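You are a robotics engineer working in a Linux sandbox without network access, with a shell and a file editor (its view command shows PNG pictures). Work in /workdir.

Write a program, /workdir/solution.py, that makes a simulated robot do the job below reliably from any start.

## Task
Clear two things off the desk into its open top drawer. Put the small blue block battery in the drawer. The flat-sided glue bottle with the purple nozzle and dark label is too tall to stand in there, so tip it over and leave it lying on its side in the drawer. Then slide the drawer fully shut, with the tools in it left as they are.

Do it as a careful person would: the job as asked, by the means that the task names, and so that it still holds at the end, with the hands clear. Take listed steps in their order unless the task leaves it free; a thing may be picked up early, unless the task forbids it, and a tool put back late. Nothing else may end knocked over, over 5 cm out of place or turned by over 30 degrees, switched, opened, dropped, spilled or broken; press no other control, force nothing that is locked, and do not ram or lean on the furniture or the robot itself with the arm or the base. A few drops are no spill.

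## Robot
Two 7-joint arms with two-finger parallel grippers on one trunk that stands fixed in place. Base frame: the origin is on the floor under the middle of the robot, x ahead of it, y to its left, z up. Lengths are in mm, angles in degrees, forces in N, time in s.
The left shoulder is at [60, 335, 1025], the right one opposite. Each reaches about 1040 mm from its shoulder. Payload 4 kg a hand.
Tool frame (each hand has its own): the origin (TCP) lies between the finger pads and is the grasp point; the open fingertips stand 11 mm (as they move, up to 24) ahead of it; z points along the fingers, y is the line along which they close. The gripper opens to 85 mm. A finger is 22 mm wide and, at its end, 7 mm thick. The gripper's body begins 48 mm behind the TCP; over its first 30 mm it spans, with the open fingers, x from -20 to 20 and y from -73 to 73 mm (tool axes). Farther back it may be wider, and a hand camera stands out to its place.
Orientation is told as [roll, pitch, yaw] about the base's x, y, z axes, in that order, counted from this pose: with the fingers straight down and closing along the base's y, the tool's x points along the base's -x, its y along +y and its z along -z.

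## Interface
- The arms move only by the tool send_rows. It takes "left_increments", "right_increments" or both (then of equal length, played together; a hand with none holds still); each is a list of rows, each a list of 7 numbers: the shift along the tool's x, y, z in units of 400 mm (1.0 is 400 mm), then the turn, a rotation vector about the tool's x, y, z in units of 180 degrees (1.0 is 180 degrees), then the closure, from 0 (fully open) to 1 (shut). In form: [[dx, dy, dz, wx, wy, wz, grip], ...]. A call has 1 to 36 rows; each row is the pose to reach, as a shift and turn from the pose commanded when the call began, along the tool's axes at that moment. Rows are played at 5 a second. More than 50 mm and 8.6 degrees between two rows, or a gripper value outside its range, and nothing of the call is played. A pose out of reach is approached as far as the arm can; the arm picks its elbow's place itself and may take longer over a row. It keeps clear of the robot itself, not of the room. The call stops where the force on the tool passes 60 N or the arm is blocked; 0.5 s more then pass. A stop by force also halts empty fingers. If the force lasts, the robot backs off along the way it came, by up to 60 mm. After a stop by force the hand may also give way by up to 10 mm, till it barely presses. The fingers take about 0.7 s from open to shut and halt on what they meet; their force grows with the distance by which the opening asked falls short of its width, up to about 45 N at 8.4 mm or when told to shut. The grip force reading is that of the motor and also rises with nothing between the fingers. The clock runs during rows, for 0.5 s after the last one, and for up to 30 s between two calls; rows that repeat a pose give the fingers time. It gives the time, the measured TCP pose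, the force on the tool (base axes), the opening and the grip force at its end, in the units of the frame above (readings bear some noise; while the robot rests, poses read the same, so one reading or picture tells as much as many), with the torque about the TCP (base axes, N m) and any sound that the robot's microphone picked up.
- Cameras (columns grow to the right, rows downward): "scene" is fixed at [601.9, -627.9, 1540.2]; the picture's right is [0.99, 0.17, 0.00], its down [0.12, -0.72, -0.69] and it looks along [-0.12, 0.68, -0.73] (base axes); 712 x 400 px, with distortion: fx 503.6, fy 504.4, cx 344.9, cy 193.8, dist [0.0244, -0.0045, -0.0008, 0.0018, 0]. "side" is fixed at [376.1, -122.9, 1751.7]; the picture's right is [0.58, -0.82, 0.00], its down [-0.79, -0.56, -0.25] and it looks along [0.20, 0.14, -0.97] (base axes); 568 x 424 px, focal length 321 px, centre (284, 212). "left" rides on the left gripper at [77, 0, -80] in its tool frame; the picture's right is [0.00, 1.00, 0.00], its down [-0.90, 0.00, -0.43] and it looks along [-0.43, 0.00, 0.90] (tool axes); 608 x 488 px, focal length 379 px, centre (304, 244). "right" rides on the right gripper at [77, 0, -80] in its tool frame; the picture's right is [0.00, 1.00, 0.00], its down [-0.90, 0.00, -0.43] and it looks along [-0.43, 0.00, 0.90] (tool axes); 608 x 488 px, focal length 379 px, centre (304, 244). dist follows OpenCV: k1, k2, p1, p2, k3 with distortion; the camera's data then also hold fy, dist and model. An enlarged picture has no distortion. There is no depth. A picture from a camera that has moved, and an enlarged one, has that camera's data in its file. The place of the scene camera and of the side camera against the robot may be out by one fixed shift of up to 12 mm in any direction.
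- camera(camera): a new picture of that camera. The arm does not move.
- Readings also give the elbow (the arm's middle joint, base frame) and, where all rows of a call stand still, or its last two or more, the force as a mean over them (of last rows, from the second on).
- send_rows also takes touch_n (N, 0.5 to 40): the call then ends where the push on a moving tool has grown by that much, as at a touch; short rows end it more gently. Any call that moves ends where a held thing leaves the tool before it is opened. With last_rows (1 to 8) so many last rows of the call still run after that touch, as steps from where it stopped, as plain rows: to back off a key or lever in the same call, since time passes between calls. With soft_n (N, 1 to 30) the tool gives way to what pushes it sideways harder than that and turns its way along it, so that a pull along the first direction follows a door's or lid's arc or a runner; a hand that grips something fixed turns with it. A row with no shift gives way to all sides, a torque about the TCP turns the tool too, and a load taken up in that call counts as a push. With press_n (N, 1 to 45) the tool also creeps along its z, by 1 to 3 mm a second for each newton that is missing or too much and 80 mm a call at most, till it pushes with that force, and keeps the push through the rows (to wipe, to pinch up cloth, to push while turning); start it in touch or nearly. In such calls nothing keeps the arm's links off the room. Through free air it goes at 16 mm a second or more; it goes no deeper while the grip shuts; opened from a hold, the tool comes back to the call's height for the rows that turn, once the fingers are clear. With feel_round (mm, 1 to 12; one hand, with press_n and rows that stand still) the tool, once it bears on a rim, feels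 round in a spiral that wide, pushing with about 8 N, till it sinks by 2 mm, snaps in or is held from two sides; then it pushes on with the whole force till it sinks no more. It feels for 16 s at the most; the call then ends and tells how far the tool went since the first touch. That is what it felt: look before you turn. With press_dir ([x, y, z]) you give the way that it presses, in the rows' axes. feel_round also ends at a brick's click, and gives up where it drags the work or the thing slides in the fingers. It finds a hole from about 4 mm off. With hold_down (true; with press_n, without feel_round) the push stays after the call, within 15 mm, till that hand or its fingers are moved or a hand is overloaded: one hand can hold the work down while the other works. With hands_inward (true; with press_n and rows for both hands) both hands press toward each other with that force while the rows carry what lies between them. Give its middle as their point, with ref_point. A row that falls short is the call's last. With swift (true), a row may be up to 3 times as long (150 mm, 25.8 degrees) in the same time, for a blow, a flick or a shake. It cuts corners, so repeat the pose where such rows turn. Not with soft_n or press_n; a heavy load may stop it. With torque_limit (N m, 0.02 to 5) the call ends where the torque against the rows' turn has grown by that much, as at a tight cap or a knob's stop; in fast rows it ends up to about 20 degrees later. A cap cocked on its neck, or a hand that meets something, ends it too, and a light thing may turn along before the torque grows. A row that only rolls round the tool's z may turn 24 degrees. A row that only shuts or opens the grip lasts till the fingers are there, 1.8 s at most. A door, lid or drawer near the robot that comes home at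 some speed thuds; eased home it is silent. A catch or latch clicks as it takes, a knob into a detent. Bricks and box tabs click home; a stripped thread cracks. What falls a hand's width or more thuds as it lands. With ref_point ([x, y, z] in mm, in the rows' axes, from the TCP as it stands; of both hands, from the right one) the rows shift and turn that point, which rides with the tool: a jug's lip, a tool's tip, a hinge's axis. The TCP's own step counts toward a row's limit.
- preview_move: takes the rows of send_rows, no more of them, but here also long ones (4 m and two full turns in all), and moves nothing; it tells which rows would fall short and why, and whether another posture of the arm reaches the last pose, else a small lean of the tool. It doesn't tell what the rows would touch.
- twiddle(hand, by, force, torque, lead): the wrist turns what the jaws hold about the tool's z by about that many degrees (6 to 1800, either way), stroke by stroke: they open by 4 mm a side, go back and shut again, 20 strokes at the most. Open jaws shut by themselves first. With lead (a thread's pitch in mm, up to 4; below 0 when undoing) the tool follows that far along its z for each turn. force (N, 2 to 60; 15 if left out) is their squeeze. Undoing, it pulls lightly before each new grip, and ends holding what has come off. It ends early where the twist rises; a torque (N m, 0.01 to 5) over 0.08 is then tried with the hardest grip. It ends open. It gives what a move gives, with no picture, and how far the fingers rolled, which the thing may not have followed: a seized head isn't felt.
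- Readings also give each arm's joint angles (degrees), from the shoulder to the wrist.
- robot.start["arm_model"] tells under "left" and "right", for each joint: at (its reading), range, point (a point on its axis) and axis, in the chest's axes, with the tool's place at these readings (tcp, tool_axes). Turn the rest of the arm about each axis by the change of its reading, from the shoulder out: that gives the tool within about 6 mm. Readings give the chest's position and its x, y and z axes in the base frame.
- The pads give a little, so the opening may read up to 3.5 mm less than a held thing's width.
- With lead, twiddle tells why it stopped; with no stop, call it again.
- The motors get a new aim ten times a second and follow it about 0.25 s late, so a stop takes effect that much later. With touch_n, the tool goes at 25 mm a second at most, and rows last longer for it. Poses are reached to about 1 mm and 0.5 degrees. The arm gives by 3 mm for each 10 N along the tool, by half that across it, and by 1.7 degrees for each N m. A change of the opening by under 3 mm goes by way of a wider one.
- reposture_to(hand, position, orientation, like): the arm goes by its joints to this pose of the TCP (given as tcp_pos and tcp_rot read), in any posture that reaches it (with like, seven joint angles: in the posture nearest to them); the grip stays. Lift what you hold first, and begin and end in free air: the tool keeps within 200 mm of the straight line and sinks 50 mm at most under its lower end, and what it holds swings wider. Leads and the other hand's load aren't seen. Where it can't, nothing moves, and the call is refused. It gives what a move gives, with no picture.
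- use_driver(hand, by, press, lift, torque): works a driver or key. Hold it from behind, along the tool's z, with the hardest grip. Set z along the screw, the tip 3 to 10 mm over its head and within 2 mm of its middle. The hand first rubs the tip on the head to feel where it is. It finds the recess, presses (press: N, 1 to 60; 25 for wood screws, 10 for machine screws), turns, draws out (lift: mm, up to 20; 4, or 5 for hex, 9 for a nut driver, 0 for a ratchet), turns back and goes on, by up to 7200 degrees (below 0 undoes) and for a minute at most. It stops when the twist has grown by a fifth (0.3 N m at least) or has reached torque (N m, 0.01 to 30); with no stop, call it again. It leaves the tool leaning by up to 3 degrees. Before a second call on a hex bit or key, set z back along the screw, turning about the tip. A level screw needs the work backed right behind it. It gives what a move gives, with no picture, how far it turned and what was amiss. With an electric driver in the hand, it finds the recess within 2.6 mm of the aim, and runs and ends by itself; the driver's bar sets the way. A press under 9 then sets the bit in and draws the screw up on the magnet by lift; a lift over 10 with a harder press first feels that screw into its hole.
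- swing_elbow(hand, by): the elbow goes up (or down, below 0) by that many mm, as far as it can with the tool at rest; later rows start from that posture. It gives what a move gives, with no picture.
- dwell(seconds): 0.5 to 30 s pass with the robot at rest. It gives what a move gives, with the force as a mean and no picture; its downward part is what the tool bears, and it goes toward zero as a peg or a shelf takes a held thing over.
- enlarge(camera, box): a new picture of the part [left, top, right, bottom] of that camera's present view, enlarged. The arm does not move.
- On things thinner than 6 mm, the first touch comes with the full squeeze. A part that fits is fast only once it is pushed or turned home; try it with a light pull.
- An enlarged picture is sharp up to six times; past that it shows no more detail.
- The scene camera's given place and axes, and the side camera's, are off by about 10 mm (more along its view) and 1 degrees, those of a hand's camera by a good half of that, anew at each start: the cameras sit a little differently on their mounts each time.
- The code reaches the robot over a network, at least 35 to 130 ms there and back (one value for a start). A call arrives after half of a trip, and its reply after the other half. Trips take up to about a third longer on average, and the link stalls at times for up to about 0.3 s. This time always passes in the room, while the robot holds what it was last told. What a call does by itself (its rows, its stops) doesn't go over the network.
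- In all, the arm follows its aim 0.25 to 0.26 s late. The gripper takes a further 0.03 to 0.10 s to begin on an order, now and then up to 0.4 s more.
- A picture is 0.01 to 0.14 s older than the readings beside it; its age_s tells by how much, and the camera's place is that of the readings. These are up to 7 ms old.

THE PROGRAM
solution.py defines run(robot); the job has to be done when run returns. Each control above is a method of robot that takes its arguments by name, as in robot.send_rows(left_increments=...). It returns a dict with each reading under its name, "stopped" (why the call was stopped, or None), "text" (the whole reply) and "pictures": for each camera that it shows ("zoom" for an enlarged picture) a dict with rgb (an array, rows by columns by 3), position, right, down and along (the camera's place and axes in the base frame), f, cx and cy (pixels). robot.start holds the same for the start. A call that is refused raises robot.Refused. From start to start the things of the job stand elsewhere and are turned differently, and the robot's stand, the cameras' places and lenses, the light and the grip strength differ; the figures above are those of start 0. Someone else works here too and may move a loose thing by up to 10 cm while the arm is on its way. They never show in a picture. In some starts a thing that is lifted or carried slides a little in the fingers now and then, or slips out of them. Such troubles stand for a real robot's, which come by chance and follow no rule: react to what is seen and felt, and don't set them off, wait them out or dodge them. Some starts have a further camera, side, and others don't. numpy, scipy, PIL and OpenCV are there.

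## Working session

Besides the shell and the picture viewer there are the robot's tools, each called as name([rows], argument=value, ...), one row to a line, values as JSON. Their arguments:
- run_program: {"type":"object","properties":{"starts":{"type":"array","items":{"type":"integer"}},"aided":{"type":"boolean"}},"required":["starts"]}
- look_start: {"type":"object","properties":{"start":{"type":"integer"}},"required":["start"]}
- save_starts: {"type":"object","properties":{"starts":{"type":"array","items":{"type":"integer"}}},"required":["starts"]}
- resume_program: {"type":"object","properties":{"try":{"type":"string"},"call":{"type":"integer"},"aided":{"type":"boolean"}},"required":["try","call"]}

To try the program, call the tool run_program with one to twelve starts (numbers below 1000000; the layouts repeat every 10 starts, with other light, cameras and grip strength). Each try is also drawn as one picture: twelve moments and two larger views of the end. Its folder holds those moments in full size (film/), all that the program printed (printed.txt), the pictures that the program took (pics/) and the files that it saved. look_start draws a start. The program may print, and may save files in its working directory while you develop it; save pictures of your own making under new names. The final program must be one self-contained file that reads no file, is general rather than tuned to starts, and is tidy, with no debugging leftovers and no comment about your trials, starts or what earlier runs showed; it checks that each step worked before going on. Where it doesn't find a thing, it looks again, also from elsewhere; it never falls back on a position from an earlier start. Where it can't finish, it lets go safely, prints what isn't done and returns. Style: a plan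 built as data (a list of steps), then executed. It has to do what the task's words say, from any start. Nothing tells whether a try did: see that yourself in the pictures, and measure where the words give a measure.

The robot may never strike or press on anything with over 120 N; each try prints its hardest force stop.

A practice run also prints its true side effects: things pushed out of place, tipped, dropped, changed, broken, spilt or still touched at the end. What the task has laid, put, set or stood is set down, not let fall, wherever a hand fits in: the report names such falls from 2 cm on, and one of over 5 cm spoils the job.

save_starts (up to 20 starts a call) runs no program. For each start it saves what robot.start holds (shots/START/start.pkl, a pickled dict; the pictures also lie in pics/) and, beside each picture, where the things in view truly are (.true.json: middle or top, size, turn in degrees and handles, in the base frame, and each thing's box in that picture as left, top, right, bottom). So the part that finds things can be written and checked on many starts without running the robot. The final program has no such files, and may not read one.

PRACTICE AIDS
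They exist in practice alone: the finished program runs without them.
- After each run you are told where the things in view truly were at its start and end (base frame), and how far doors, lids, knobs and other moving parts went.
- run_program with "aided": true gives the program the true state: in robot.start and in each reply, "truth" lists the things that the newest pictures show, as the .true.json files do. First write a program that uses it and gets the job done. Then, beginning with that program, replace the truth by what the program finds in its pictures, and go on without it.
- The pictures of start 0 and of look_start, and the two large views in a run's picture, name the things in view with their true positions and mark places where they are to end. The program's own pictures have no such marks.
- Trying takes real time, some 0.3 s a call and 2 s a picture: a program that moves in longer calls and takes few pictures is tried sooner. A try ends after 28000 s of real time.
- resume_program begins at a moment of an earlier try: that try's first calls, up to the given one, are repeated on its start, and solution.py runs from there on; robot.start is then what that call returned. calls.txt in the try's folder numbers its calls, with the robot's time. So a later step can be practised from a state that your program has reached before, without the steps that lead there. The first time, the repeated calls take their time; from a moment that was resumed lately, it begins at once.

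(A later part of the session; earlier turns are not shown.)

```bash
cd /workdir && ls && wc -l src/*.py && cat build.sh && cat src/10_geometry.py src/20_robot.py
```

```text
ana.py
ana2.py
base.py
build.sh
cam.py
dev.py
dev_tail.py
e_left0.npy
elbows.py
errs.pkl
geo.py
inhand.py
mont.py
o1.txt
o2.txt
ortho.py
pics
runs
sfm.py
sheet.py
shots
solution.py
src
src_v1
start0
survey_main.py
t0.py
t1.py
t10.py
t11.py
t12.py
t13.py
t14.py
t2.py
t3.py
t4.py
t5.py
t6.py
t7.py
t8.py
t9.py
viz
  124 src/10_geometry.py
  186 src/20_robot.py
  197 src/30_views.py
  124 src/40_models.py
  224 src/50_room.py
  106 src/60_look.py
  285 src/70_plan.py
  369 src/80_job.py
 1615 total
cd /workdir; cat src/[0-9]*.py dev_tail.py > solution.py; python -m pyflakes solution.py 2>/dev/null; python -c "import solution"
"""Put the block battery and the glue bottle (lying) into the desk drawer, then shut it.

Lengths are in mm, angles in degrees, forces in N.  Poses are 4 x 4 matrices in the base frame.
The desk frame stands on the desk top's front edge, over the middle of the drawer, with x pointing
into the desk and z up.
"""
import itertools
from collections import namedtuple
from dataclasses import dataclass
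from functools import lru_cache

import cv2
import numpy as np
from scipy import ndimage
from scipy.optimize import least_squares
from scipy.spatial.transform import Rotation

HANDS = ("left", "right")
X, Y, Z = np.eye(3)


class Setback(Exception):
    """A step did not go as planned; it may be tried again."""


# ---------------------------------------------------------------------------------- geometry

def unit(v):
    v = np.asarray(v, float)
    return v / np.maximum(np.linalg.norm(v, axis=-1, keepdims=True), 1e-9)


def pose(position=(0, 0, 0), rotation=np.eye(3)):
    position, rotation = np.asarray(position, float), np.asarray(rotation, float)
    out = np.zeros(np.broadcast_shapes(position.shape[:-1], rotation.shape[:-2]) + (4, 4))
    out[..., :3, :3], out[..., :3, 3], out[..., 3, 3] = rotation, position, 1
    return out


def turn(vector):
    """The pose(s) that turn by the given rotation vector(s), in degrees."""
    vector = np.asarray(vector, float)
    matrices = Rotation.from_rotvec(vector.reshape(-1, 3), degrees=True).as_matrix()
    return pose(rotation=matrices.reshape(vector.shape[:-1] + (3, 3)))


def yawed(angles):
    return turn(np.asarray(angles, float)[..., None] * Z)


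def facing(position, z_axis, x_hint):
    z_axis = unit(z_axis)
    y_axis = unit(np.cross(z_axis, x_hint))
    return pose(position, np.stack([np.cross(y_axis, z_axis), y_axis, z_axis], -1))


def inverse(frame):
    back = np.swapaxes(frame[..., :3, :3], -1, -2)
    return pose(-(back @ frame[..., :3, 3:])[..., 0], back)


def carried(frame, points):
    """Points (n x 3) of the given frame(s), told in the outer frame."""
    return points @ np.swapaxes(frame[..., :3, :3], -1, -2) + frame[..., None, :3, 3]


def raised(frame, by):
    return pose(by * Z) @ frame


def backed(tool, by):
    """The tool pose, drawn back along its fingers."""
    return tool @ pose(-by * Z)


def at_height(frame, height):
    return raised(frame, height - frame[2, 3])


def difference(start, end):
    """The shift and the rotation vector from one pose to another, in the first one's axes."""
    step = inverse(start) @ end
    spin = Rotation.from_matrix(step[..., :3, :3].reshape(-1, 3, 3)).as_rotvec(degrees=True)
    return step[..., :3, 3], spin.reshape(step.shape[:-2] + (3,))


def apart(start, end):
    return tuple(np.linalg.norm(part, axis=-1) for part in difference(start, end))


def between(start, end, shares):
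    shift, spin = difference(start, end)
    shares = np.asarray(shares, float)[:, None]
    return start @ pose(shares * shift) @ turn(shares * spin)


def densified(path, mm=20, degrees=8):
    parts = [path[0][None]]
    for start, end in zip(path, path[1:]):
        shift, spin = apart(start, end)
        count = int(np.ceil(max(shift / mm, spin / degrees, 1e-3)))
        parts.append(between(start, end, np.arange(1, count + 1) / count))
    return np.concatenate(parts)


def grid(*axes):
    return np.stack(np.meshgrid(*axes, indexing="ij"), -1).reshape(-1, len(axes)).astype(float)


def corners(low, high):
    return grid(*zip(low, high))


def box_edges(low, high, spacing):
    """Points along the twelve edges of a box, with each edge's direction and two face normals."""
    low, high, found = np.array(low, float), np.array(high, float), []
    for axis, first, second in itertools.product(range(3), (-1, 1), (-1, 1)):
        along, a, b = np.roll(np.eye(3), -axis, 0)
        count = int(np.ceil((high - low)[axis] / spacing))
        start = np.where(first * a + second * b > 0, high, low)
        piece = along * (high - low) / count
        found += [(start + (k + 0.5) * piece, piece, first * a, second * b) for k in range(count)]
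    return np.array(found)


# ------------------------------------------------------------------------------------- robot

FINGERS_DOWN = np.diag([-1.0, 1.0, -1.0])
OPEN = 85.0
WRIST_BACK = 310.0
CAMERA_MOUNT = facing((77, 0, -80), (-0.4315, 0, 0.9021), Y)
SWIVELS = (0, 25, 50)
ROBOT_STAND = ((-90, -470, 0), (180, 470, 760))


def tip_reach(gap):
    """How far the fingertips stand ahead of the TCP at this opening."""
    return float(np.interp(gap, (0, 21, 42, 65, 85), (24, 23.5, 21.5, 17, 11)))


def finger_boxes(gap):
    """Pad, finger, its link and the knuckle, on both sides, as boxes in the tool frame."""
    inner, tip, knuckle = gap / 2, tip_reach(gap), np.interp(gap, (0, 65), (63, 73))
    boxes = [((-11, inner, tip - 37), (11, inner + 7, tip)),
             ((-11, inner + 7, tip - 42), (11, inner + 14, tip - 6)),
             ((-18, inner, tip - 58), (18, inner + 30, tip - 42)),
             ((-18, 40, -92), (18, knuckle, -48))]
    return boxes + [((a[0], -b[1], a[2]), (b[0], -a[1], b[2])) for a, b in boxes]


@lru_cache
def hand_balls(gap):
    """Balls (x, y, z, radius) that cover the hand and wrist, in the tool frame."""
    body = [((-20, -40, -100), (20, 40, -48)), ((-55, -18, -119), (-30, 18, -82)),
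            ((66, -13, -114), (99, 13, -82)), ((35, -47, -165), (80, 47, -140))]
    points = np.concatenate([part for box in finger_boxes(gap) + body
                             for part in (corners(*box), box_edges(*box, 28)[:, 0])])
    wrist = [(0, 0, z, 40) for z in range(-125, -260, -22)] + [(0, 0, -305, 60)]
    return np.vstack([np.c_[points, np.zeros(len(points))], wrist])


class Arm:
    """A shoulder-elbow-wrist model of one arm, to rank poses before the robot previews them."""

    def __init__(self, hand, start):
        model = start["arm_model"][hand]
        points = np.array(model["point"]) + start["chest position"]
        self.side = 1 if hand == "left" else -1
        self.shoulder = points[1]
        self.upper = np.linalg.norm(points[3] - points[1])
        self.fore = np.linalg.norm(points[5] - points[3])
        self.limits = np.array(model["range"])

    def span(self, poses):
        return poses[..., :3, 3] - WRIST_BACK * poses[..., :3, 2] - self.shoulder

    def joints(self, poses, swivel):
        """Joint angles and the elbow's place, with the elbow swung outward from straight up."""
        span = self.span(poses)
        length = np.clip(np.linalg.norm(span, axis=-1, keepdims=True),
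                         self.upper - self.fore + 1, self.upper + self.fore - 1)
        line = unit(span)
        left = unit(np.cross(Z, line))
        angle = np.radians(swivel) * self.side
        bulge = np.cos(angle) * np.cross(line, left) + np.sin(angle) * left
        ahead = (self.upper ** 2 - self.fore ** 2 + length ** 2) / (2 * length)
        elbow = ahead * line + np.sqrt(np.maximum(self.upper ** 2 - ahead ** 2, 0)) * bulge
        hinge = np.cross(bulge, line)
        upper, fore = (facing((0, 0, 0), d, np.cross(hinge, d))[..., :3, :3]
                       for d in (elbow, length * line - elbow))
        hand = np.swapaxes(fore, -1, -2) @ poses[..., :3, :3] @ np.diag([-1.0, -1.0, 1.0])
        bend = np.arccos(np.clip(np.sum(upper[..., 2] * fore[..., 2], -1), -1, 1))
        angles = np.stack([*self._roll_bend_roll(upper), bend, *self._roll_bend_roll(hand)], -1)
        signs = (-self.side, 1, self.side, 1, self.side, 1, self.side)
        return np.degrees(angles) * signs, elbow + self.shoulder

    @staticmethod
    def _roll_bend_roll(r):
        return (np.arctan2(r[..., 1, 2], r[..., 0, 2]), np.arccos(np.clip(r[..., 2, 2], -1, 1)),
                np.arctan2(r[..., 2, 1], -r[..., 2, 0]))

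    def slack(self, poses):
        """How far (about in mm) the poses lie within the arm's reach."""
        stretch = self.upper + self.fore - np.linalg.norm(self.span(poses), axis=-1)
        bends = [(self.limits[1::2, 1] - self.joints(poses, swivel)[0][..., 1::2]).min(-1)
                 for swivel in SWIVELS[::2]]
        return np.minimum(stretch, 3 * np.max(bends, 0))

    def drawn_in(self, frame, spare=40):
        """The pose, moved level toward the shoulder if the arm would be too far stretched there."""
        span = self.span(frame)
        level = np.sqrt(max((self.upper + self.fore - spare) ** 2 - span[2] ** 2, 0))
        return pose(-max(np.hypot(*span[:2]) - level, 0) * unit(span * (1, 1, 0))) @ frame

    def postures(self, path):
        """(margin in degrees, joint angles at the start) of postures to follow a path, best first."""
        poses, found = densified(path, 20, 4), []
        for swivel, flipped in itertools.product(SWIVELS, (False, True)):
            angles = self.joints(poses, swivel)[0]
            if flipped:
                angles = angles * (1, 1, 1, 1, 1, -1, 1) + (0, 0, 0, 0, 180, 0, 180)
            angles = np.unwrap((angles + 180) % 360 - 180, period=360, axis=0)
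            margin = (self.limits[:, 1] - np.abs(angles)).min(0)
            found.append((min(margin[::2].min(), 3 * margin[1::2].min()), angles[0]))
        return sorted(found, key=lambda item: -item[0])


class Driver:
    """Moves the hands along paths of poses and keeps the latest readings."""

    def __init__(self, robot):
        self.robot = robot
        self.readings = dict(robot.start)
        self.arms = {hand: Arm(hand, robot.start) for hand in HANDS}
        self.asked_gap = {hand: self.gap(hand) for hand in HANDS}

    def tool(self, hand):
        rotation = Rotation.from_euler("xyz", self.readings[hand + "_tcp_rot"], degrees=True)
        return pose(self.readings[hand + "_tcp_pos"], rotation.as_matrix() @ FINGERS_DOWN)

    def gap(self, hand):
        return self.readings[hand + "_finger_gap"]

    def elbow_is_inward(self, hand):
        arm = self.arms[hand]
        return (self.readings[hand + "_elbow"][1] - arm.shoulder[1]) * arm.side < -30

    def _call(self, control, **arguments):
        try:
            reply = getattr(self.robot, control)(**arguments)
        except self.robot.Refused as refusal:
            raise Setback(f"the robot refused {control}: {refusal}") from None
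        self.readings.update(reply)
        return reply

    def _rows(self, hand, poses):
        shift, spin = difference(self.tool(hand), np.asarray(poses))
        closure = np.full(len(shift), np.clip(1 - self.asked_gap[hand] / OPEN, 0, 1))
        return {hand + "_increments": np.c_[shift / 400, spin / 180, closure].tolist()}

    def can_follow(self, hand, path):
        poses = densified([self.tool(hand), *path], 400, 60)[1:]
        try:
            reply = self._call("preview_move", **self._rows(hand, poses))
        except Setback:
            return False
        return "fall short" not in reply["text"]

    def move(self, hand, path, speed=220, **guard):
        """Go along the path, easing in and out.  Returns why it stopped early, if it did."""
        poses = densified([self.tool(hand), *path], speed / 100, min(0.3, 0.05 + speed / 500))
        shift, spin = apart(poses[:-1], poses[1:])
        rows = np.cumsum(np.maximum(shift / (speed / 5), spin / min(7.5, 1 + speed / 25)))
        calls = int(max(rows[-1] / 32, spin.sum() / 170)) + 1
        count = int(rows[-1] / calls) + 3
        pace = np.minimum(np.minimum(np.arange(1, count + 1), np.arange(count, 0, -1)), 3)
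        for call in range(calls):
            marks = rows[-1] * (call + np.r_[np.cumsum(pace) / pace.sum(), 1]) / calls
            aims = poses[1 + np.minimum(np.searchsorted(rows, marks), len(rows) - 1)]
            stopped = self._call("send_rows", **self._rows(hand, aims), **guard)["stopped"]
            if stopped or np.greater(apart(self.tool(hand), aims[-1]), (8, 3)).any():
                return stopped or "it fell short"
        return None

    def follow(self, hand, path, speed=220, **guard):
        stopped = self.move(hand, path, speed, **guard)
        if stopped:
            raise Setback(f"the {hand} hand was stopped on its way: {stopped}")

    def reposture(self, hand, target, like):
        """Go by the joints to the target, in a posture like the given one.  Returns whether it did."""
        angles = Rotation.from_matrix(target[:3, :3] @ FINGERS_DOWN).as_euler("xyz", degrees=True)
        try:
            return not self._call("reposture_to", hand=hand, position=target[:3, 3].tolist(),
                                  orientation=angles.tolist(), like=like.tolist())["stopped"]
        except Setback:
            return False

    def set_gap(self, hand, gap):
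        self.asked_gap[hand] = gap
        self._call("send_rows", **self._rows(hand, [self.tool(hand)] * 3))
        return self.gap(hand)

    def is_holding(self, hand):
        """Whether something keeps the fingers from closing as far as they are asked to."""
        return self.set_gap(hand, self.asked_gap[hand]) > self.asked_gap[hand] + 3

    def picture(self, camera):
        return self._call("camera", camera=camera)["pictures"][camera]
```

```bash
cd /workdir && cat src/30_views.py src/40_models.py
```

```text
# ---------------------------------------------------------------------------------- pictures

WARM, BLUE, PURPLE, DARK, ANY = range(5)


class View:
    """One undistorted picture with its camera; a hand's own fingers are masked out."""

    def __init__(self, picture, hand=None, gap=OPEN):
        self.hand, self.gap = hand, gap
        self.given = pose(picture["position"],
                          np.stack([picture[k] for k in ("right", "down", "along")], 1))
        self.focal = np.array([picture["f"], picture.get("fy", picture["f"])])
        self.centre = np.array([picture["cx"], picture["cy"]]) - 0.5
        self.rgb = np.ascontiguousarray(picture["rgb"])
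        if "dist" in picture:
            lens = np.vstack([np.c_[np.diag(self.focal), self.centre], Z])
            self.rgb = cv2.undistort(self.rgb, lens, np.array(picture["dist"], float))
        r, g, b = cv2.split(np.log(cv2.GaussianBlur(self.rgb.astype(np.float32), (0, 0), 0.7) + 12))
        self.colours = cv2.merge([r - b, np.minimum(b - g, 2 * (g - r) + 0.1),
                                  np.minimum(r - g, b - g), -(r + g + b) / 3])
        self._features = None
        self.correct(None)

    def correct(self, error):
        """Apply the camera's mounting error (None while it isn't known)."""
        offset = np.eye(4) if error is None else pose(error[:3]) @ turn(error[3:])
        self.frame = self.given @ offset
        self.eye = self.frame[:3, 3]
        fingers = np.zeros(self.rgb.shape[:2], np.uint8)
        if self.hand:
            for box in finger_boxes(self.gap):
                seen = carried(inverse(CAMERA_MOUNT @ offset), corners(*box))
                cv2.fillConvexPoly(fingers, cv2.convexHull(np.int32(self._pixels(seen))), 1)
            fingers = cv2.dilate(fingers, np.ones((45 if error is None else 11,) * 2, np.uint8))
        self.open = fingers == 0

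    def _pixels(self, seen):
        return seen[..., :2] / np.maximum(seen[..., 2:], 1.0) * self.focal + self.centre

    def project(self, points):
        return self._pixels((points - self.eye) @ self.frame[:3, :3])

    def sights(self, pixels):
        """Unit directions of pixels in the camera's own axes."""
        flat = (np.asarray(pixels, float) - self.centre) / self.focal
        return unit(np.concatenate([flat, np.ones(flat.shape[:-1] + (1,))], -1))

    def ray(self, pixels):
        return self.sights(pixels) @ self.frame[:3, :3].T

    def at_level(self, pixel, height):
        ray = self.ray(pixel)
        return self.eye + ray * (height - self.eye[2]) / min(ray[2], -1e-3)

    def sample(self, points, image=None):
        """The colours (or another image's values) at these points, and which of them show."""
        pixels = self.project(points.reshape(-1, 3)).astype(np.float32)
        size = self.open.shape[::-1]
        cells = np.clip(pixels + 0.5, 0, np.subtract(size, 1)).astype(int)
        shows = ((pixels > 1) & (pixels < np.subtract(size, 2))).all(1)
        shows &= self.open[cells[:, 1], cells[:, 0]]
        rows = np.pad(pixels, ((0, 1024 - len(pixels) % 1024), (0, 0))).reshape(-1, 1024, 2)
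        values = cv2.remap(self.colours if image is None else image, rows, None, cv2.INTER_LINEAR)
        values = values.reshape(rows.size // 2, -1)[:len(pixels)]
        return values.reshape(points.shape[:-1] + values.shape[-1:]), shows.reshape(points.shape[:-1])

    def blobs(self, channel, level):
        """(pixel, area) of the patches in which a colour channel passes the level."""
        mask = np.uint8((self.colours[..., channel] > level) & self.open)
        mask = cv2.morphologyEx(mask, cv2.MORPH_CLOSE, np.ones((5, 5), np.uint8))
        _, _, stats, middles = cv2.connectedComponentsWithStats(mask)
        return [(m, s[4]) for m, s in zip(middles[1:], stats[1:]) if s[4] >= 12]

    def features(self):
        if self._features is None:
            grey = cv2.cvtColor(self.rgb, cv2.COLOR_RGB2GRAY)
            sift = cv2.SIFT_create(1500, contrastThreshold=0.01, enable_precise_upscale=True)
            points, descriptors = sift.detectAndCompute(grey, np.uint8(self.open))
            self._features = self.sights(np.reshape([p.pt for p in points], (-1, 2))), descriptors
        return self._features


def sight_errors(first, second, a, b):
    """By how many degrees matched lines of sight from two camera poses miss each other."""
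    a, b = a @ first[:3, :3].T, b @ second[:3, :3].T
    baseline = unit(second[:3, 3] - first[:3, 3])
    across_a, across_b = np.cross(baseline, a), np.cross(baseline, b)
    return np.degrees(np.sum(across_a * b, 1) / np.sqrt(np.sum(across_a ** 2 + across_b ** 2, 1)))


def matched_sights(first, second):
    (a, a_marks), (b, b_marks) = first.features(), second.features()
    if min(len(a), len(b)) < 2 or np.linalg.norm(first.eye - second.eye) < 30:
        return a[:0], b[:0]
    pairs = np.array([(best.queryIdx, best.trainIdx)
                      for best, other in cv2.BFMatcher().knnMatch(a_marks, b_marks, k=2)
                      if best.distance < 0.78 * other.distance], int).reshape(-1, 2)
    a, b = a[pairs[:, 0]], b[pairs[:, 1]]
    plausible = np.abs(sight_errors(first.given, second.given, a, b)) < 2
    return a[plausible], b[plausible]


def mounting_errors(views):
    """Each hand camera's error (shift, turn) that makes the views agree, and its doubt in mm."""
    pairs = [(first, second, *matched_sights(first, second))
             for first, second in itertools.combinations(views, 2)]
    pairs = [pair for pair in pairs if len(pair[2]) >= 8]
    usual = np.tile([5, 5, 5, 0.5, 0.5, 0.5], 2)
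    noise = 0.05

    def misfit(errors):
        offset = {hand: pose(e[:3]) @ turn(e[3:]) for hand, e in zip(HANDS, errors.reshape(2, 6))}
        return np.concatenate([sight_errors(first.given @ offset[first.hand],
                                            second.given @ offset[second.hand], a, b) / noise
                               for first, second, a, b in pairs] + [errors / usual / 2])

    errors = np.zeros(12)
    for tolerance in (10, 3, 1):
        fit = least_squares(misfit, errors, loss="cauchy", f_scale=tolerance, x_scale=usual)
        errors = fit.x
    spread = np.sqrt(np.diag(np.linalg.inv(fit.jac.T @ fit.jac + np.diag(usual ** -2.0))))
    doubt = (spread / usual * 5).reshape(2, 6).max(1)
    return dict(zip(HANDS, errors.reshape(2, 6))), dict(zip(HANDS, doubt))


class Outline:
    """Short edge pieces of a model, scored by the colour step that pictures show across them.

    A piece is (middle, extent, normal, normal) and counts where just one of its two faces is
    turned to the camera.  A marking on the surface has no second normal, and runs anticlockwise.
    """

    def __init__(self, *groups):
        """Each group is (pieces, the colour channel in which the inside stands out)."""
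        pieces = np.concatenate([pieces for pieces, _ in groups])
        self.middle, self.piece, self.first, self.second = pieces.transpose(1, 0, 2)
        self.channel = np.concatenate([np.full(len(pieces), channel) for pieces, channel in groups])
        self.outward = np.where(self.second.any(1, keepdims=True), self.first + self.second,
                                np.cross(self.piece, self.first))

    def evidence(self, poses, view, probe):
        """For each pose: the summed colour steps, the length seen and the whole length (pixels)."""
        eyes = inverse(poses)[:, :3] @ np.r_[view.eye, 1]
        first, second = (eyes @ n.T > np.sum(n * self.middle, 1) for n in (self.first, self.second))
        which, edge = np.nonzero(first != second)
        sight = self.middle[edge] - eyes[which]
        distance = np.linalg.norm(sight, axis=1)
        across = np.cross(self.piece[edge], sight) / distance[:, None]
        length = np.linalg.norm(across, axis=1) + 1e-9
        pixel = distance / view.focal[0]
        side = np.sign(np.sum(across * self.outward[edge], 1))
        across *= (side * np.maximum(probe, 1.3 * pixel) / length)[:, None]
        rotation = poses[which, :3, :3]
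        middle = np.einsum("nij,nj->ni", rotation, self.middle[edge]) + poses[which, :3, 3]
        across = np.einsum("nij,nj->ni", rotation, across)
        (inside, outside), shows = view.sample(np.stack([middle - across, middle + across]))
        step = (inside - outside) / (0.12, 0.3, 0.25, 0.4)
        step = np.c_[step, np.hypot(step[:, WARM], 1.5 * step[:, DARK])]
        step = step[np.arange(len(edge)), self.channel[edge]]
        weight = length / np.maximum(pixel, 0.5)
        seen = weight * shows.all(0)
        return np.array([np.bincount(which, w, len(poses))
                         for w in (seen * step / np.sqrt(1 + step ** 2), seen, weight)])

    def score(self, poses, views, probe=1.0):
        """The mean colour step along the outline, up to 1; parts out of sight weigh a little."""
        steps, seen, whole = sum(self.evidence(poses, view, probe) for view in views)
        return steps / (0.9 * seen + 0.1 * whole + 1)

    def fitted(self, start, views, spread, axes=np.eye(3), rounds=7):
        """The best pose near start and its score; spread bounds shift and turn along the axes."""
        size = np.median(np.linalg.norm(self.middle, axis=1))

        def merit(poses, spread):
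            probe = 0.7 * max(spread[:3].max(), np.radians(spread[3:].max()) * size / 2)
            return self.score(poses, views, min(probe, 6.0))

        found = searched(merit, start, spread, pose(start[:3, 3], axes), rounds)
        return found, self.score(found[None], views, 1.5)[0]


def searched(merit, start, spread, pivot, rounds):
    """The pose of greatest merit near start, by ever closer samples of shifts and turns about the pivot."""
    def varied(changes):
        return pivot @ pose(changes[:, :3]) @ turn(changes[:, 3:]) @ inverse(pivot) @ start

    random = np.random.default_rng(0)
    mean, spread = np.zeros(6), np.array(spread, float)
    count = 20 * np.count_nonzero(spread)
    for _ in range(rounds):
        changes = np.vstack([mean, mean + spread * random.standard_normal((count, 6))])
        best = changes[np.argsort(-merit(varied(changes), spread))[:count // 7 + 2]]
        scatter = np.sqrt(np.mean((best - (mean + best.mean(0)) / 2) ** 2, 0))
        mean, spread = best.mean(0), 0.3 * spread + 0.7 * scatter
    return varied(mean[None])[0]

# ------------------------------------------------------------------------------------ models

# The desk, in the desk frame; the drawer, in a frame that lies on the face of its front panel.
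DESK_HEIGHT, DESK_THICKNESS, DESK_END = 750.0, 25.0, -230.0
DESK_WORK_DEPTH, DESK_WORK_WIDTH = 420.0, 760.0
PANEL_SHUT, FULL_TRAVEL = 40.0, 380.0
PANEL = ((0, -208, -183), (18, 208, -31))
HANDLE = ((-41, -86, -97), (0, 86, -83))
DRAWER_INSIDE, DRAWER_OUTSIDE, DRAWER_FRONT, DRAWER_BACK = 168.0, 180.0, 30.0, 400.0
DRAWER_RIM, DRAWER_FLOOR = -58.0, -156.0


def desk_edge_outline():
    edges = box_edges((0, -200, -DESK_THICKNESS), (700, 700, 0), 15)
    return Outline((edges[edges[:, 0, 0] == 0], WARM))


def drawer_outline():
    panel = box_edges(*PANEL, 12)
    panel = panel[(panel[:, 0, 2] > -110) | (panel[:, 0, 0] == 0)]
    walls = box_edges((40, -DRAWER_OUTSIDE, -168), (220, DRAWER_OUTSIDE, DRAWER_RIM - 3), 12)
    return Outline((panel, WARM), (walls[walls[:, 1, 0] > 0], ANY))


def lofted(sections, angles):
    """Rings of points round z, from rows of (z, half width, half thickness, squareness)."""
    z, a, b, power = np.array(sections, float).T[..., None]
    cos, sin = np.cos(np.radians(angles)), np.sin(np.radians(angles))
    radius = (np.abs(cos) ** power + np.abs(sin) ** power) ** (-1 / power)
    return np.stack([a * radius * cos, b * radius * sin, z + 0 * cos], -1)


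def ring_edges(rings, rims=slice(None)):
    """Edge pieces of the surface through the rings, in the form that box_edges gives."""
    around, upward = np.roll(rings, -1, 1) - rings, np.diff(rings, axis=0)
    faces = unit(np.cross(around[:-1] + around[1:], upward + np.roll(upward, -1, 1)))
    capped = np.concatenate([faces[:1] * 0 - Z, faces, faces[:1] * 0 + Z])
    sides = np.stack([rings[:-1] + upward / 2, upward, faces, np.roll(faces, 1, 1)], 2)
    rounds = np.stack([rings + around / 2, around, capped[:-1], capped[1:]], 2)
    return np.concatenate([sides, rounds[rims]]).reshape(-1, 4, 3)


def marking_edges(line):
    """Edge pieces along a line on an oval body; what it marks lies to its left."""
    piece = np.diff(line, axis=0)
    middle = line[:-1] + piece / 2
    return np.stack([middle, piece, unit(middle * (0.4, 1, 0)), 0 * middle], 1)


def label_edges(rings):
    """Edge pieces round a label that covers these (open) rings."""
    return marking_edges(np.concatenate([rings[0, :-1], rings[:-1, -1], rings[-1, :0:-1], rings[::-1, 0]]))


def grasps_round(closing_axis, approaches, points, depths):
    """Tool poses in a thing's frame, from both sides and with the camera either way round."""
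    return np.array([side @ facing(point - depth * unit(way), way, np.cross(closing_axis, way) * sign)
                     for way, point, depth, sign, side in itertools.product(
                         approaches, np.array(points, float), depths, (1, -1), yawed([0, 180]))])


@dataclass(eq=False)
class Thing:
    """A loose thing; its z runs from foot to top."""
    name: str
    outline: Outline
    surface: np.ndarray      # points on its surface
    colour: int              # the channel in which it stands out ...
    core: np.ndarray         # ... at these points
    tinted: tuple            # convex parts of that colour, by which it is watched in the hand
    rests: tuple             # poses in which it rests on the plane z = 0
    stowed: tuple            # those of them to give it in the drawer
    grasps: np.ndarray       # tool poses in its frame, and for each of them ...
    widths: np.ndarray       # ... what lies between the pads
    drawbacks: np.ndarray    # ... and how much speaks against it
    pose: np.ndarray = None
    located: bool = False    # whether a look has borne out the pose since it was last disturbed
    fell: bool = False       # whether it came to its place by slipping from the hand
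    false_alarms: int = 0    # how often it seemed to have been moved and hadn't


def pitched(way, angles):
    """The level direction, tipped downward by each of the angles."""
    angles = np.radians(angles)[:, None]
    return np.cos(angles) * way - np.sin(angles) * Z


def block_battery():
    half = np.array([13, 8.75, 22.5])
    rests = pose(22.5 * Z), pose(8.75 * Z) @ turn(90 * X), pose(13 * Z) @ turn(90 * Y)
    thin, thick = (grasps_round(closing, pitched(way, range(-90, 91, 15)), [(0, 0, 0)], (11, 15, 19))
                   for closing, way in ((Y, X), (X, Y)))
    grasps, widths = np.concatenate([thin, thick]), np.repeat([17.5, 26.0], len(thin))
    drawbacks = 0.7 * (np.linalg.norm(grasps[:, :3, 3], axis=1) - 11) + 0.1 * (widths - 17.5)
    return Thing("battery", Outline((box_edges(0.4 - half, half - 0.4, 4), BLUE)),
                 box_edges(-half, half, 9)[:, 0], BLUE, grid((-9, 0, 9), (-6, 0, 6), (-18, 0, 18)),
                 (), rests, rests, grasps, widths, drawbacks)


def glue_bottle():
    def oval(heights):
        return [(z, 33, 21, 2.7) for z in heights]

    body = lofted([(-59.5, 30.5, 18.5, 2.7), *oval(np.linspace(-56, 33, 10)), (42, 30.3, 20.2, 2.6),
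                   (50, 24.8, 17.3, 2.4), (60, 17.5, 14.5, 2.2), (69, 12.8, 12.5, 2)], range(0, 360, 12))
    cap = lofted([(z, 14.1, 14.1, 2) for z in (72, 77, 83, 88)], range(0, 360, 15))
    nozzle = lofted([(91 + 6 * k, *[6.6 - 0.8 * k] * 2, 2) for k in range(5)], range(0, 360, 30))
    front = lofted(oval(np.linspace(-47, 28, 10)), np.linspace(207.5, 332.5, 11))
    back = lofted(oval(np.linspace(-42.3, 17, 8)), np.linspace(36.5, 143.5, 9))
    outline = Outline((ring_edges(body, slice(-1)), ANY), (ring_edges(cap, slice(1, None)), PURPLE),
                      (marking_edges(np.vstack([cap[0], cap[0, :1]])), PURPLE),
                      (ring_edges(nozzle, slice(1, None)), PURPLE),
                      (label_edges(front), DARK), (label_edges(back), DARK))
    surface = np.vstack([*body[[0, 1, 3, 5, 7, 9, 10, 12, 13], ::2], *cap[::3, ::2], *nozzle[2::2, ::2]])
    upright, flat = pose(60 * Z), pose(21 * Z) @ turn(-90 * X)
    wide = grasps_round(X, pitched(Y, [0, 8, 15, 22, 30]), [(0, 0, z) for z in (-12, -2, 8)], (4,))
    narrow = grasps_round(Y, pitched(X, [15, 30]), [(0, 0, 15)], (12,))
    grasps, widths = np.concatenate([wide, narrow]), np.repeat([66.0, 42.0], [len(wide), len(narrow)])
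    drawbacks = 0.15 * np.abs(grasps[:, 2, 3] + 6) + 4.0 * (grasps[:, 2, 0] < 0)
    lying = flat, flat @ yawed(180)
    return Thing("glue bottle", outline, surface, PURPLE, grid((-7, 0, 7), (-7, 0, 7), (77, 85, 93)),
                 (np.vstack([cap[0], cap[-1], nozzle[0]]), np.vstack(nozzle[::4])),
                 (upright, *lying), lying, grasps, widths, drawbacks)
```

```bash
cd /workdir && cat src/50_room.py src/60_look.py
```

```text
# -------------------------------------------------------------------------------------- room

CELL = 2.0                                 # of the floor plan in which obstacles are kept
MAP_LOW, MAP_SIZE = np.array([-100.0, -900.0]), (720, 1000)
FAR = 60.0                                 # clearances are not told beyond this

Clutter = namedtuple("Clutter", "obstacles taken")
NO_CLUTTER = Clutter([], np.zeros((0, 3)))


def map_cells(points):
    cells = np.clip(((points[..., :2] - MAP_LOW) / CELL + 0.5).astype(int), 0, np.subtract(MAP_SIZE, 1))
    return cells[..., 0] * MAP_SIZE[1] + cells[..., 1]


def distance_map(mask):
    return np.minimum(cv2.distanceTransform(np.uint8(mask == 0), cv2.DIST_L2, 5) * CELL, 1e3)


def fill_hull(mask, cells):
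    outline = cv2.convexHull(np.int32(np.clip(cells[:, 1::-1], -1e4, 1e4) * 16))
    return cv2.fillConvexPoly(mask, outline, 1, shift=4)


def footprint(points):
    return fill_hull(np.zeros(MAP_SIZE, np.uint8), (points[:, :2] - MAP_LOW) / CELL)


def prisms(solids):
    """Upright obstacles (distance map, bottom, top) round sets of points."""
    masks = {}
    for points in solids:
        levels = round(points[:, 2].min()), round(points[:, 2].max())
        masks[levels] = masks.get(levels, 0) | footprint(points)
    return [(distance_map(mask), *levels) for levels, mask in masks.items()]


def scattered(points, bottom, top):
    """An upright obstacle over single points."""
    mask = np.zeros(MAP_SIZE, np.uint8)
    mask.flat[map_cells(points)] = 1
    return distance_map(mask), bottom, top


def clearance(obstacles, poses, balls):
    """For each pose, the least distance from the balls (or points) to any obstacle, up to FAR."""
    radii = balls[:, 3] if balls.shape[1] == 4 else 0
    flat, least = poses.reshape(-1, 4, 4), []
    for chunk in np.array_split(flat, len(flat) // 100 + 1):
        points = carried(chunk, balls[:, :3])
        cells, height = map_cells(points), points[..., 2].astype(np.float32)
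        squares = np.full(height.shape, 1e6, np.float32)
        for distance, bottom, top in obstacles:
            beyond = np.maximum(np.maximum(np.float32(bottom) - height, height - np.float32(top)), 0)
            np.minimum(squares, distance.take(cells) ** 2 + beyond ** 2, out=squares)
        least.append((np.sqrt(squares) - radii).min(1, initial=FAR))
    return np.concatenate(least).reshape(poses.shape[:-2])


def lowest(poses, balls):
    """For each pose, the height of the lowest of the balls (or points)."""
    radii = balls[:, 3] if balls.shape[1] == 4 else 0
    return (poses[..., 2, :3] @ balls[:, :3].T - radii).min(-1) + poses[..., 2, 3]


def desk_solids(desk):
    """The desk top, what stands at its back, the chest under it and the robot's stand."""
    boxes = [((0, DESK_END, -DESK_THICKNESS), (800, 1400, 0)),
             ((DESK_WORK_DEPTH, DESK_END, 0), (800, 1400, 450)),
             ((PANEL_SHUT + 18, -210, -700), (800, 210, DRAWER_FLOOR - 20)),
             ((PANEL_SHUT + 18, -210, -700), (800, -DRAWER_OUTSIDE, -DESK_THICKNESS)),
             ((PANEL_SHUT + 18, DRAWER_OUTSIDE, -700), (800, 210, -DESK_THICKNESS))]
    return [carried(desk, corners(*box)) for box in boxes] + [corners(*ROBOT_STAND)]


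def drawer_solids(drawer):
    inner, outer = DRAWER_INSIDE, DRAWER_OUTSIDE
    boxes = [PANEL, HANDLE,
             ((18, -outer, -170), (DRAWER_BACK, outer, DRAWER_FLOOR)),
             ((18, inner, -170), (DRAWER_BACK, outer, DRAWER_RIM)),
             ((18, -outer, -170), (DRAWER_BACK, -inner, DRAWER_RIM)),
             ((18, -outer, -170), (DRAWER_FRONT, outer, DRAWER_RIM))]
    return [carried(drawer, corners(*box)) for box in boxes]


@dataclass
class Surface:
    """A level rectangle on which things may rest."""
    frame: np.ndarray
    low: tuple
    high: tuple

    @property
    def level(self):
        return self.frame[2, 3]

    def holds(self, point, margin=0):
        local = carried(inverse(self.frame), point[None])[0, :2]
        return bool(np.all((local > np.add(self.low, margin)) & (local < np.subtract(self.high, margin))))

    def points(self, spacing):
        xs, ys = (np.arange(low, high, spacing) for low, high in zip(self.low, self.high))
        return carried(self.frame, grid(xs, ys, [0])).reshape(len(xs), len(ys), 3)

    def hidden(self, eye, solids):
        """Which of its map cells lie behind the solids, seen from the eye."""
        mask = np.zeros(self.points(CELL).shape[:2], np.uint8)
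        eye = carried(inverse(self.frame), eye[None])[0]
        for points in solids:
            points = carried(inverse(self.frame), points)
            if 10 < points[:, 2].max() < eye[2] - 10:
                stretch = eye[2] / (eye[2] - np.maximum(points[:, 2:], 0))
                fill_hull(mask, ((eye + (points - eye) * stretch)[:, :2] - self.low) / CELL)
        return cv2.dilate(mask, np.ones((7, 7), np.uint8)) > 0


def flattened(view, surface, solids):
    """The view over the surface's cells: its fine detail, where it shows, and where it isn't plain."""
    colours, shows = view.sample(surface.points(CELL))
    shows &= ~surface.hidden(view.eye, solids)
    if shows.sum() < 500:
        return 0 * colours, shows & False, shows & False
    colours = colours[tuple(ndimage.distance_transform_edt(~shows, None, False, True))]
    colours -= np.median(colours[shows], 0)
    shade = np.uint8(np.clip(128 + 80 * colours[..., DARK], 0, 255))
    odd = (colours[..., DARK] > 0.7) | (np.linalg.norm(colours[..., :DARK], axis=-1) > 0.33)
    odd |= cv2.subtract(shade, np.minimum(cv2.medianBlur(shade, 21), cv2.medianBlur(shade, 45) + 3)) > 12
    for thin, contrast in ((cv2.MORPH_BLACKHAT, 25), (cv2.MORPH_TOPHAT, 14)):
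        odd |= cv2.morphologyEx(shade, thin, np.ones((11, 11), np.uint8)) > contrast
    odd = cv2.morphologyEx(np.uint8(odd), cv2.MORPH_CLOSE, np.ones((5, 5), np.uint8)) > 0
    return (colours - cv2.GaussianBlur(colours, (0, 0), 1.5)) * shows[..., None], shows, odd & shows


def clutter(views, surface, solids):
    """What lies on the surface: as obstacles, and as the points that aren't known to be bare.

    A patch is what looks odd in every view; its height is that at which the views agree on it.
    """
    points = surface.points(CELL)
    details, shows, odd = (np.array(part) for part in zip(*(flattened(v, surface, solids) for v in views)))
    bare = (shows & ~odd).any(0)
    patches, count = ndimage.label(ndimage.binary_opening(odd.any(0) & ~bare, np.ones((2, 2))))
    around = ndimage.maximum_filter(patches, 3)
    cells, levels, agreement = np.argwhere(around), np.arange(0, 81, 4), []
    for level in levels:
        seen = []
        for view, detail in zip(views, details):
            eye = carried(inverse(surface.frame), view.eye[None])[0]
            foot = (eye[:2] - surface.low) / CELL
            behind = np.rint(foot + (cells - foot) * eye[2] / (eye[2] - level)).astype(int)
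            seen.append(detail[tuple(np.clip(behind, 0, np.subtract(bare.shape, 1)).T)])
        products = (np.sum(seen, 0) ** 2 - np.sum(np.square(seen), 0)).sum(1)
        agreement.append(np.bincount(around[tuple(cells.T)], products, count + 1))
    agreement = np.array(agreement)
    heights = np.max(levels[:, None] * (agreement > 0.6 * agreement.max(0)), 0)
    distinct = (agreement.max(0) > 4)[patches] & (patches > 0)
    tops = np.array([0, 24, 40, 75])[np.digitize(heights, (6, 22, 38))][patches] * distinct
    obstacles = [scattered(points[tops == top], surface.level, surface.level + top)
                 for top in np.unique(tops[tops > 0])]
    return Clutter(obstacles, points[distinct | ~shows.any(0)])


class Room:
    """What is known of the furniture, of what lies on it and of the two things."""

    def __init__(self, things):
        self.things = things
        self.desk = self.drawer = None
        self.desk_clutter = self.drawer_clutter = NO_CLUTTER

    def forget_contents(self):
        """What is in the drawer goes along with it, and is in the hand's way no longer."""
        self.drawer_clutter = NO_CLUTTER
        for thing in self.things:
            thing.pose = None

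    @property
    def opening(self):
        return PANEL_SHUT - (inverse(self.desk) @ self.drawer)[0, 3]

    def drawer_at(self, openings):
        return self.desk @ pose((PANEL_SHUT - np.asarray(openings, float))[..., None] * X)

    @property
    def desk_top(self):
        return Surface(self.desk, (6, DESK_END + 6), (DESK_WORK_DEPTH, DESK_WORK_WIDTH))

    @property
    def drawer_floor(self):
        """As much of it as lies in the open."""
        return Surface(raised(self.drawer, DRAWER_FLOOR), (DRAWER_FRONT + 6, 6 - DRAWER_INSIDE),
                       (max(self.opening - PANEL_SHUT, 60), DRAWER_INSIDE - 6))

    def is_over_desk(self, frame):
        return frame[2, 3] > self.desk[2, 3] and (inverse(self.desk) @ frame)[0, 3] > 0

    def surface_under(self, frame):
        return self.desk_top if self.is_over_desk(frame) else self.drawer_floor

    def things_after(self, thing):
        return self.things[self.things.index(thing) + 1:]

    def thing_solids(self, without=None):
        return [carried(thing.pose, thing.surface) for thing in self.things
                if thing is not without and thing.pose is not None]

    def is_inside_drawer(self, thing):
        """Whether the thing lies in the drawer, low enough to pass under the desk."""
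        x, y, z = carried(inverse(self.drawer) @ thing.pose, thing.surface).T
        return x.min() > DRAWER_FRONT - 8 and np.abs(y).max() < DRAWER_INSIDE + 8 and z.max() < DRAWER_RIM

    def in_sight(self, thing, eye):
        """Whether nothing known stands between the eye and the thing."""
        lines = np.linspace(eye, carried(thing.pose, thing.core), 50).reshape(-1, 3)
        return clearance(self.obstacles(without=thing), np.eye(4)[None], lines)[0] > 0

    def obstacles(self, without=None):
        if self.desk is None:
            return prisms([corners(*ROBOT_STAND)])
        return (prisms(desk_solids(self.desk) + drawer_solids(self.drawer) + self.thing_solids(without))
                + self.desk_clutter.obstacles + self.drawer_clutter.obstacles)


# ------------------------------------------------------------------------------------ seeing

HIGH = 290.0
TINT = 0.12


def viewpoints(target, distances, tilts=(5, 20, 35, 50)):
    """Tool poses from which the hand camera looks at the target."""
    distance, tilt, side, roll = grid(distances, tilts, range(0, 360, 30), range(0, 360, 30)).T
    camera = pose(target) @ yawed(side) @ turn((180 - tilt)[:, None] * Y) @ yawed(roll - side)
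    camera = camera @ pose(-distance[:, None] * Z) @ turn(-5 * X)
    return camera @ inverse(CAMERA_MOUNT)


def find_desk(views, rough):
    """The desk and drawer frames and how well the drawer's outline fits, searched from scratch."""
    edge, front = desk_edge_outline(), drawer_outline()
    yaw, distance = grid(np.arange(-80, 81, 2.5), np.arange(300, 1000, 12)).T
    lines = yawed(yaw) @ pose(np.c_[distance, 0 * yaw - 150, 0 * yaw + DESK_HEIGHT])
    line = lines[edge.score(lines, views, 14).argmax()]
    fronts = line @ pose(grid(np.arange(-370, -100, 10), np.arange(-700, 800, 12), [0]))
    drawer = fronts[front.score(fronts, views, 7).argmax()]
    drawer, _ = front.fitted(drawer, views, (6, 15, 0, 0, 0, 2), drawer[:3, :3])
    drawer, quality = front.fitted(drawer, views, (2, 3, 0 if rough else 3, 0, 0, 0.4), drawer[:3, :3])
    edges = drawer @ pose(grid(np.arange(80, 380, 2), [0], [0]))
    desk = edges[edge.score(edges, views, 6 if rough else 3).argmax()]
    desk, _ = edge.fitted(desk, views, (2, 0, 0, 0, 0, 0), desk[:3, :3])
    return desk, drawer, quality


def colour_share(thing, frame, views):
    """How much of the thing's colour shows where it should at this pose; None if that is out of sight."""
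    samples = [view.sample(carried(frame, thing.core)) for view in views]
    coloured = np.concatenate([colours[shows, thing.colour] > TINT for colours, shows in samples])
    return min(1, coloured.mean() / 0.55) if len(coloured) > len(thing.core) / 3 else None


def certainty(thing, frame, views):
    """How well the views bear out the thing at this pose, by its outline and its colour."""
    steps, seen, whole = sum(thing.outline.evidence(frame[None], view, 1.5) for view in views)[:, 0]
    due = whole * min(0.6, 1.5 / len(views))
    return steps / max(seen, due, 1) * (colour_share(thing, frame, views) or 0)


def resting_guesses(thing, views, surfaces):
    """A few rough poses of the thing on the surfaces, from the patches of its colour."""
    guesses = []
    for view in views:
        patches = view.blobs(thing.colour, TINT + 0.02)
        for (pixel, area), surface, rest in itertools.product(patches, surfaces, thing.rests):
            landmark = carried(rest, thing.core).mean(0)
            spot = view.at_level(pixel, surface.level + landmark[2])
            size = np.sqrt(area) * np.linalg.norm(spot - view.eye) / view.focal[0]
            if 12 < size < 60 and surface.holds(spot, -30):
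                guesses.append(pose(spot) @ yawed(np.arange(0, 360, 18)) @ pose(-landmark) @ rest)
    scores = [thing.outline.score(turned, views, 4) for turned in guesses]
    distinct = []
    for k in np.argsort([-score.max() for score in scores])[:5]:
        guess = guesses[k][scores[k].argmax()]
        if not any(np.less(apart(guess, other), (8, 20)).all() for other in distinct):
            distinct.append(guess)
    return distinct


def locate(thing, views, surfaces):
    """The pose of the thing on one of the surfaces that best fits the views, and its certainty."""
    fits = [thing.outline.fitted(guess, views, (5, 5, 0, 0, 0, 14), rounds=4)[0]
            for guess in resting_guesses(thing, views, surfaces)]
    if not fits:
        return None, 0.0
    rough = max(fits, key=lambda fit: certainty(thing, fit, views))
    found, _ = max((thing.outline.fitted(rough @ half, views, (1.5, 1.5, 0, 0, 0, 6), rounds=5)
                    for half in yawed([0, 180])), key=lambda fit: fit[1])
    return found, certainty(thing, found, views)


def tint_overlap(thing, frames, view):
    """For each pose: how well the thing's tinted parts cover what shows its colour, up to 1."""
    shows = view.open[::2, ::2]
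    seen = (view.colours[::2, ::2, thing.colour] > TINT) & shows
    overlaps = []
    for parts in zip(*(view.project(carried(frames, part))[..., ::-1] / 2 for part in thing.tinted)):
        mask = np.zeros(seen.shape, np.uint8)
        for part in parts:
            fill_hull(mask, part)
        mask = (mask > 0) & shows
        overlaps.append(np.count_nonzero(mask & seen) / (np.count_nonzero(mask | seen) + 0.03 * seen.size))
    return np.array(overlaps)


def held_pose(thing, view, tool, grasp):
    """The pose of the held thing, which may have slid and swung between the pads."""
    def merit(frames, _spread=None):
        shift, spin = apart(tool, frames @ grasp)
        likeness = tint_overlap(thing, frames, view) + thing.outline.score(frames, [view], 1.5)
        return likeness - 0.003 * shift - 0.016 * spin

    expected = tool @ inverse(grasp)
    pads = facing(tool[:3, 3], expected[:3, 2], np.cross(tool[:3, 1], expected[:3, 2]))
    across, along, skew, pitch = grid(range(-16, 17, 4), range(-30, 31, 3), (-6, 0, 6),
                                      (-14, -7, 0, 7, 14)).T[..., None]
    guesses = pads @ turn(skew * X + pitch * Y) @ pose(across * X + along * Z) @ inverse(pads) @ expected
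    fits = np.array([searched(merit, guess, (2, 0, 2, 2, 2, 0), pads, 7)
                     for guess in (expected, *guesses[np.argsort(-merit(guesses))[:2]])])
    return fits[merit(fits).argmax()]
```

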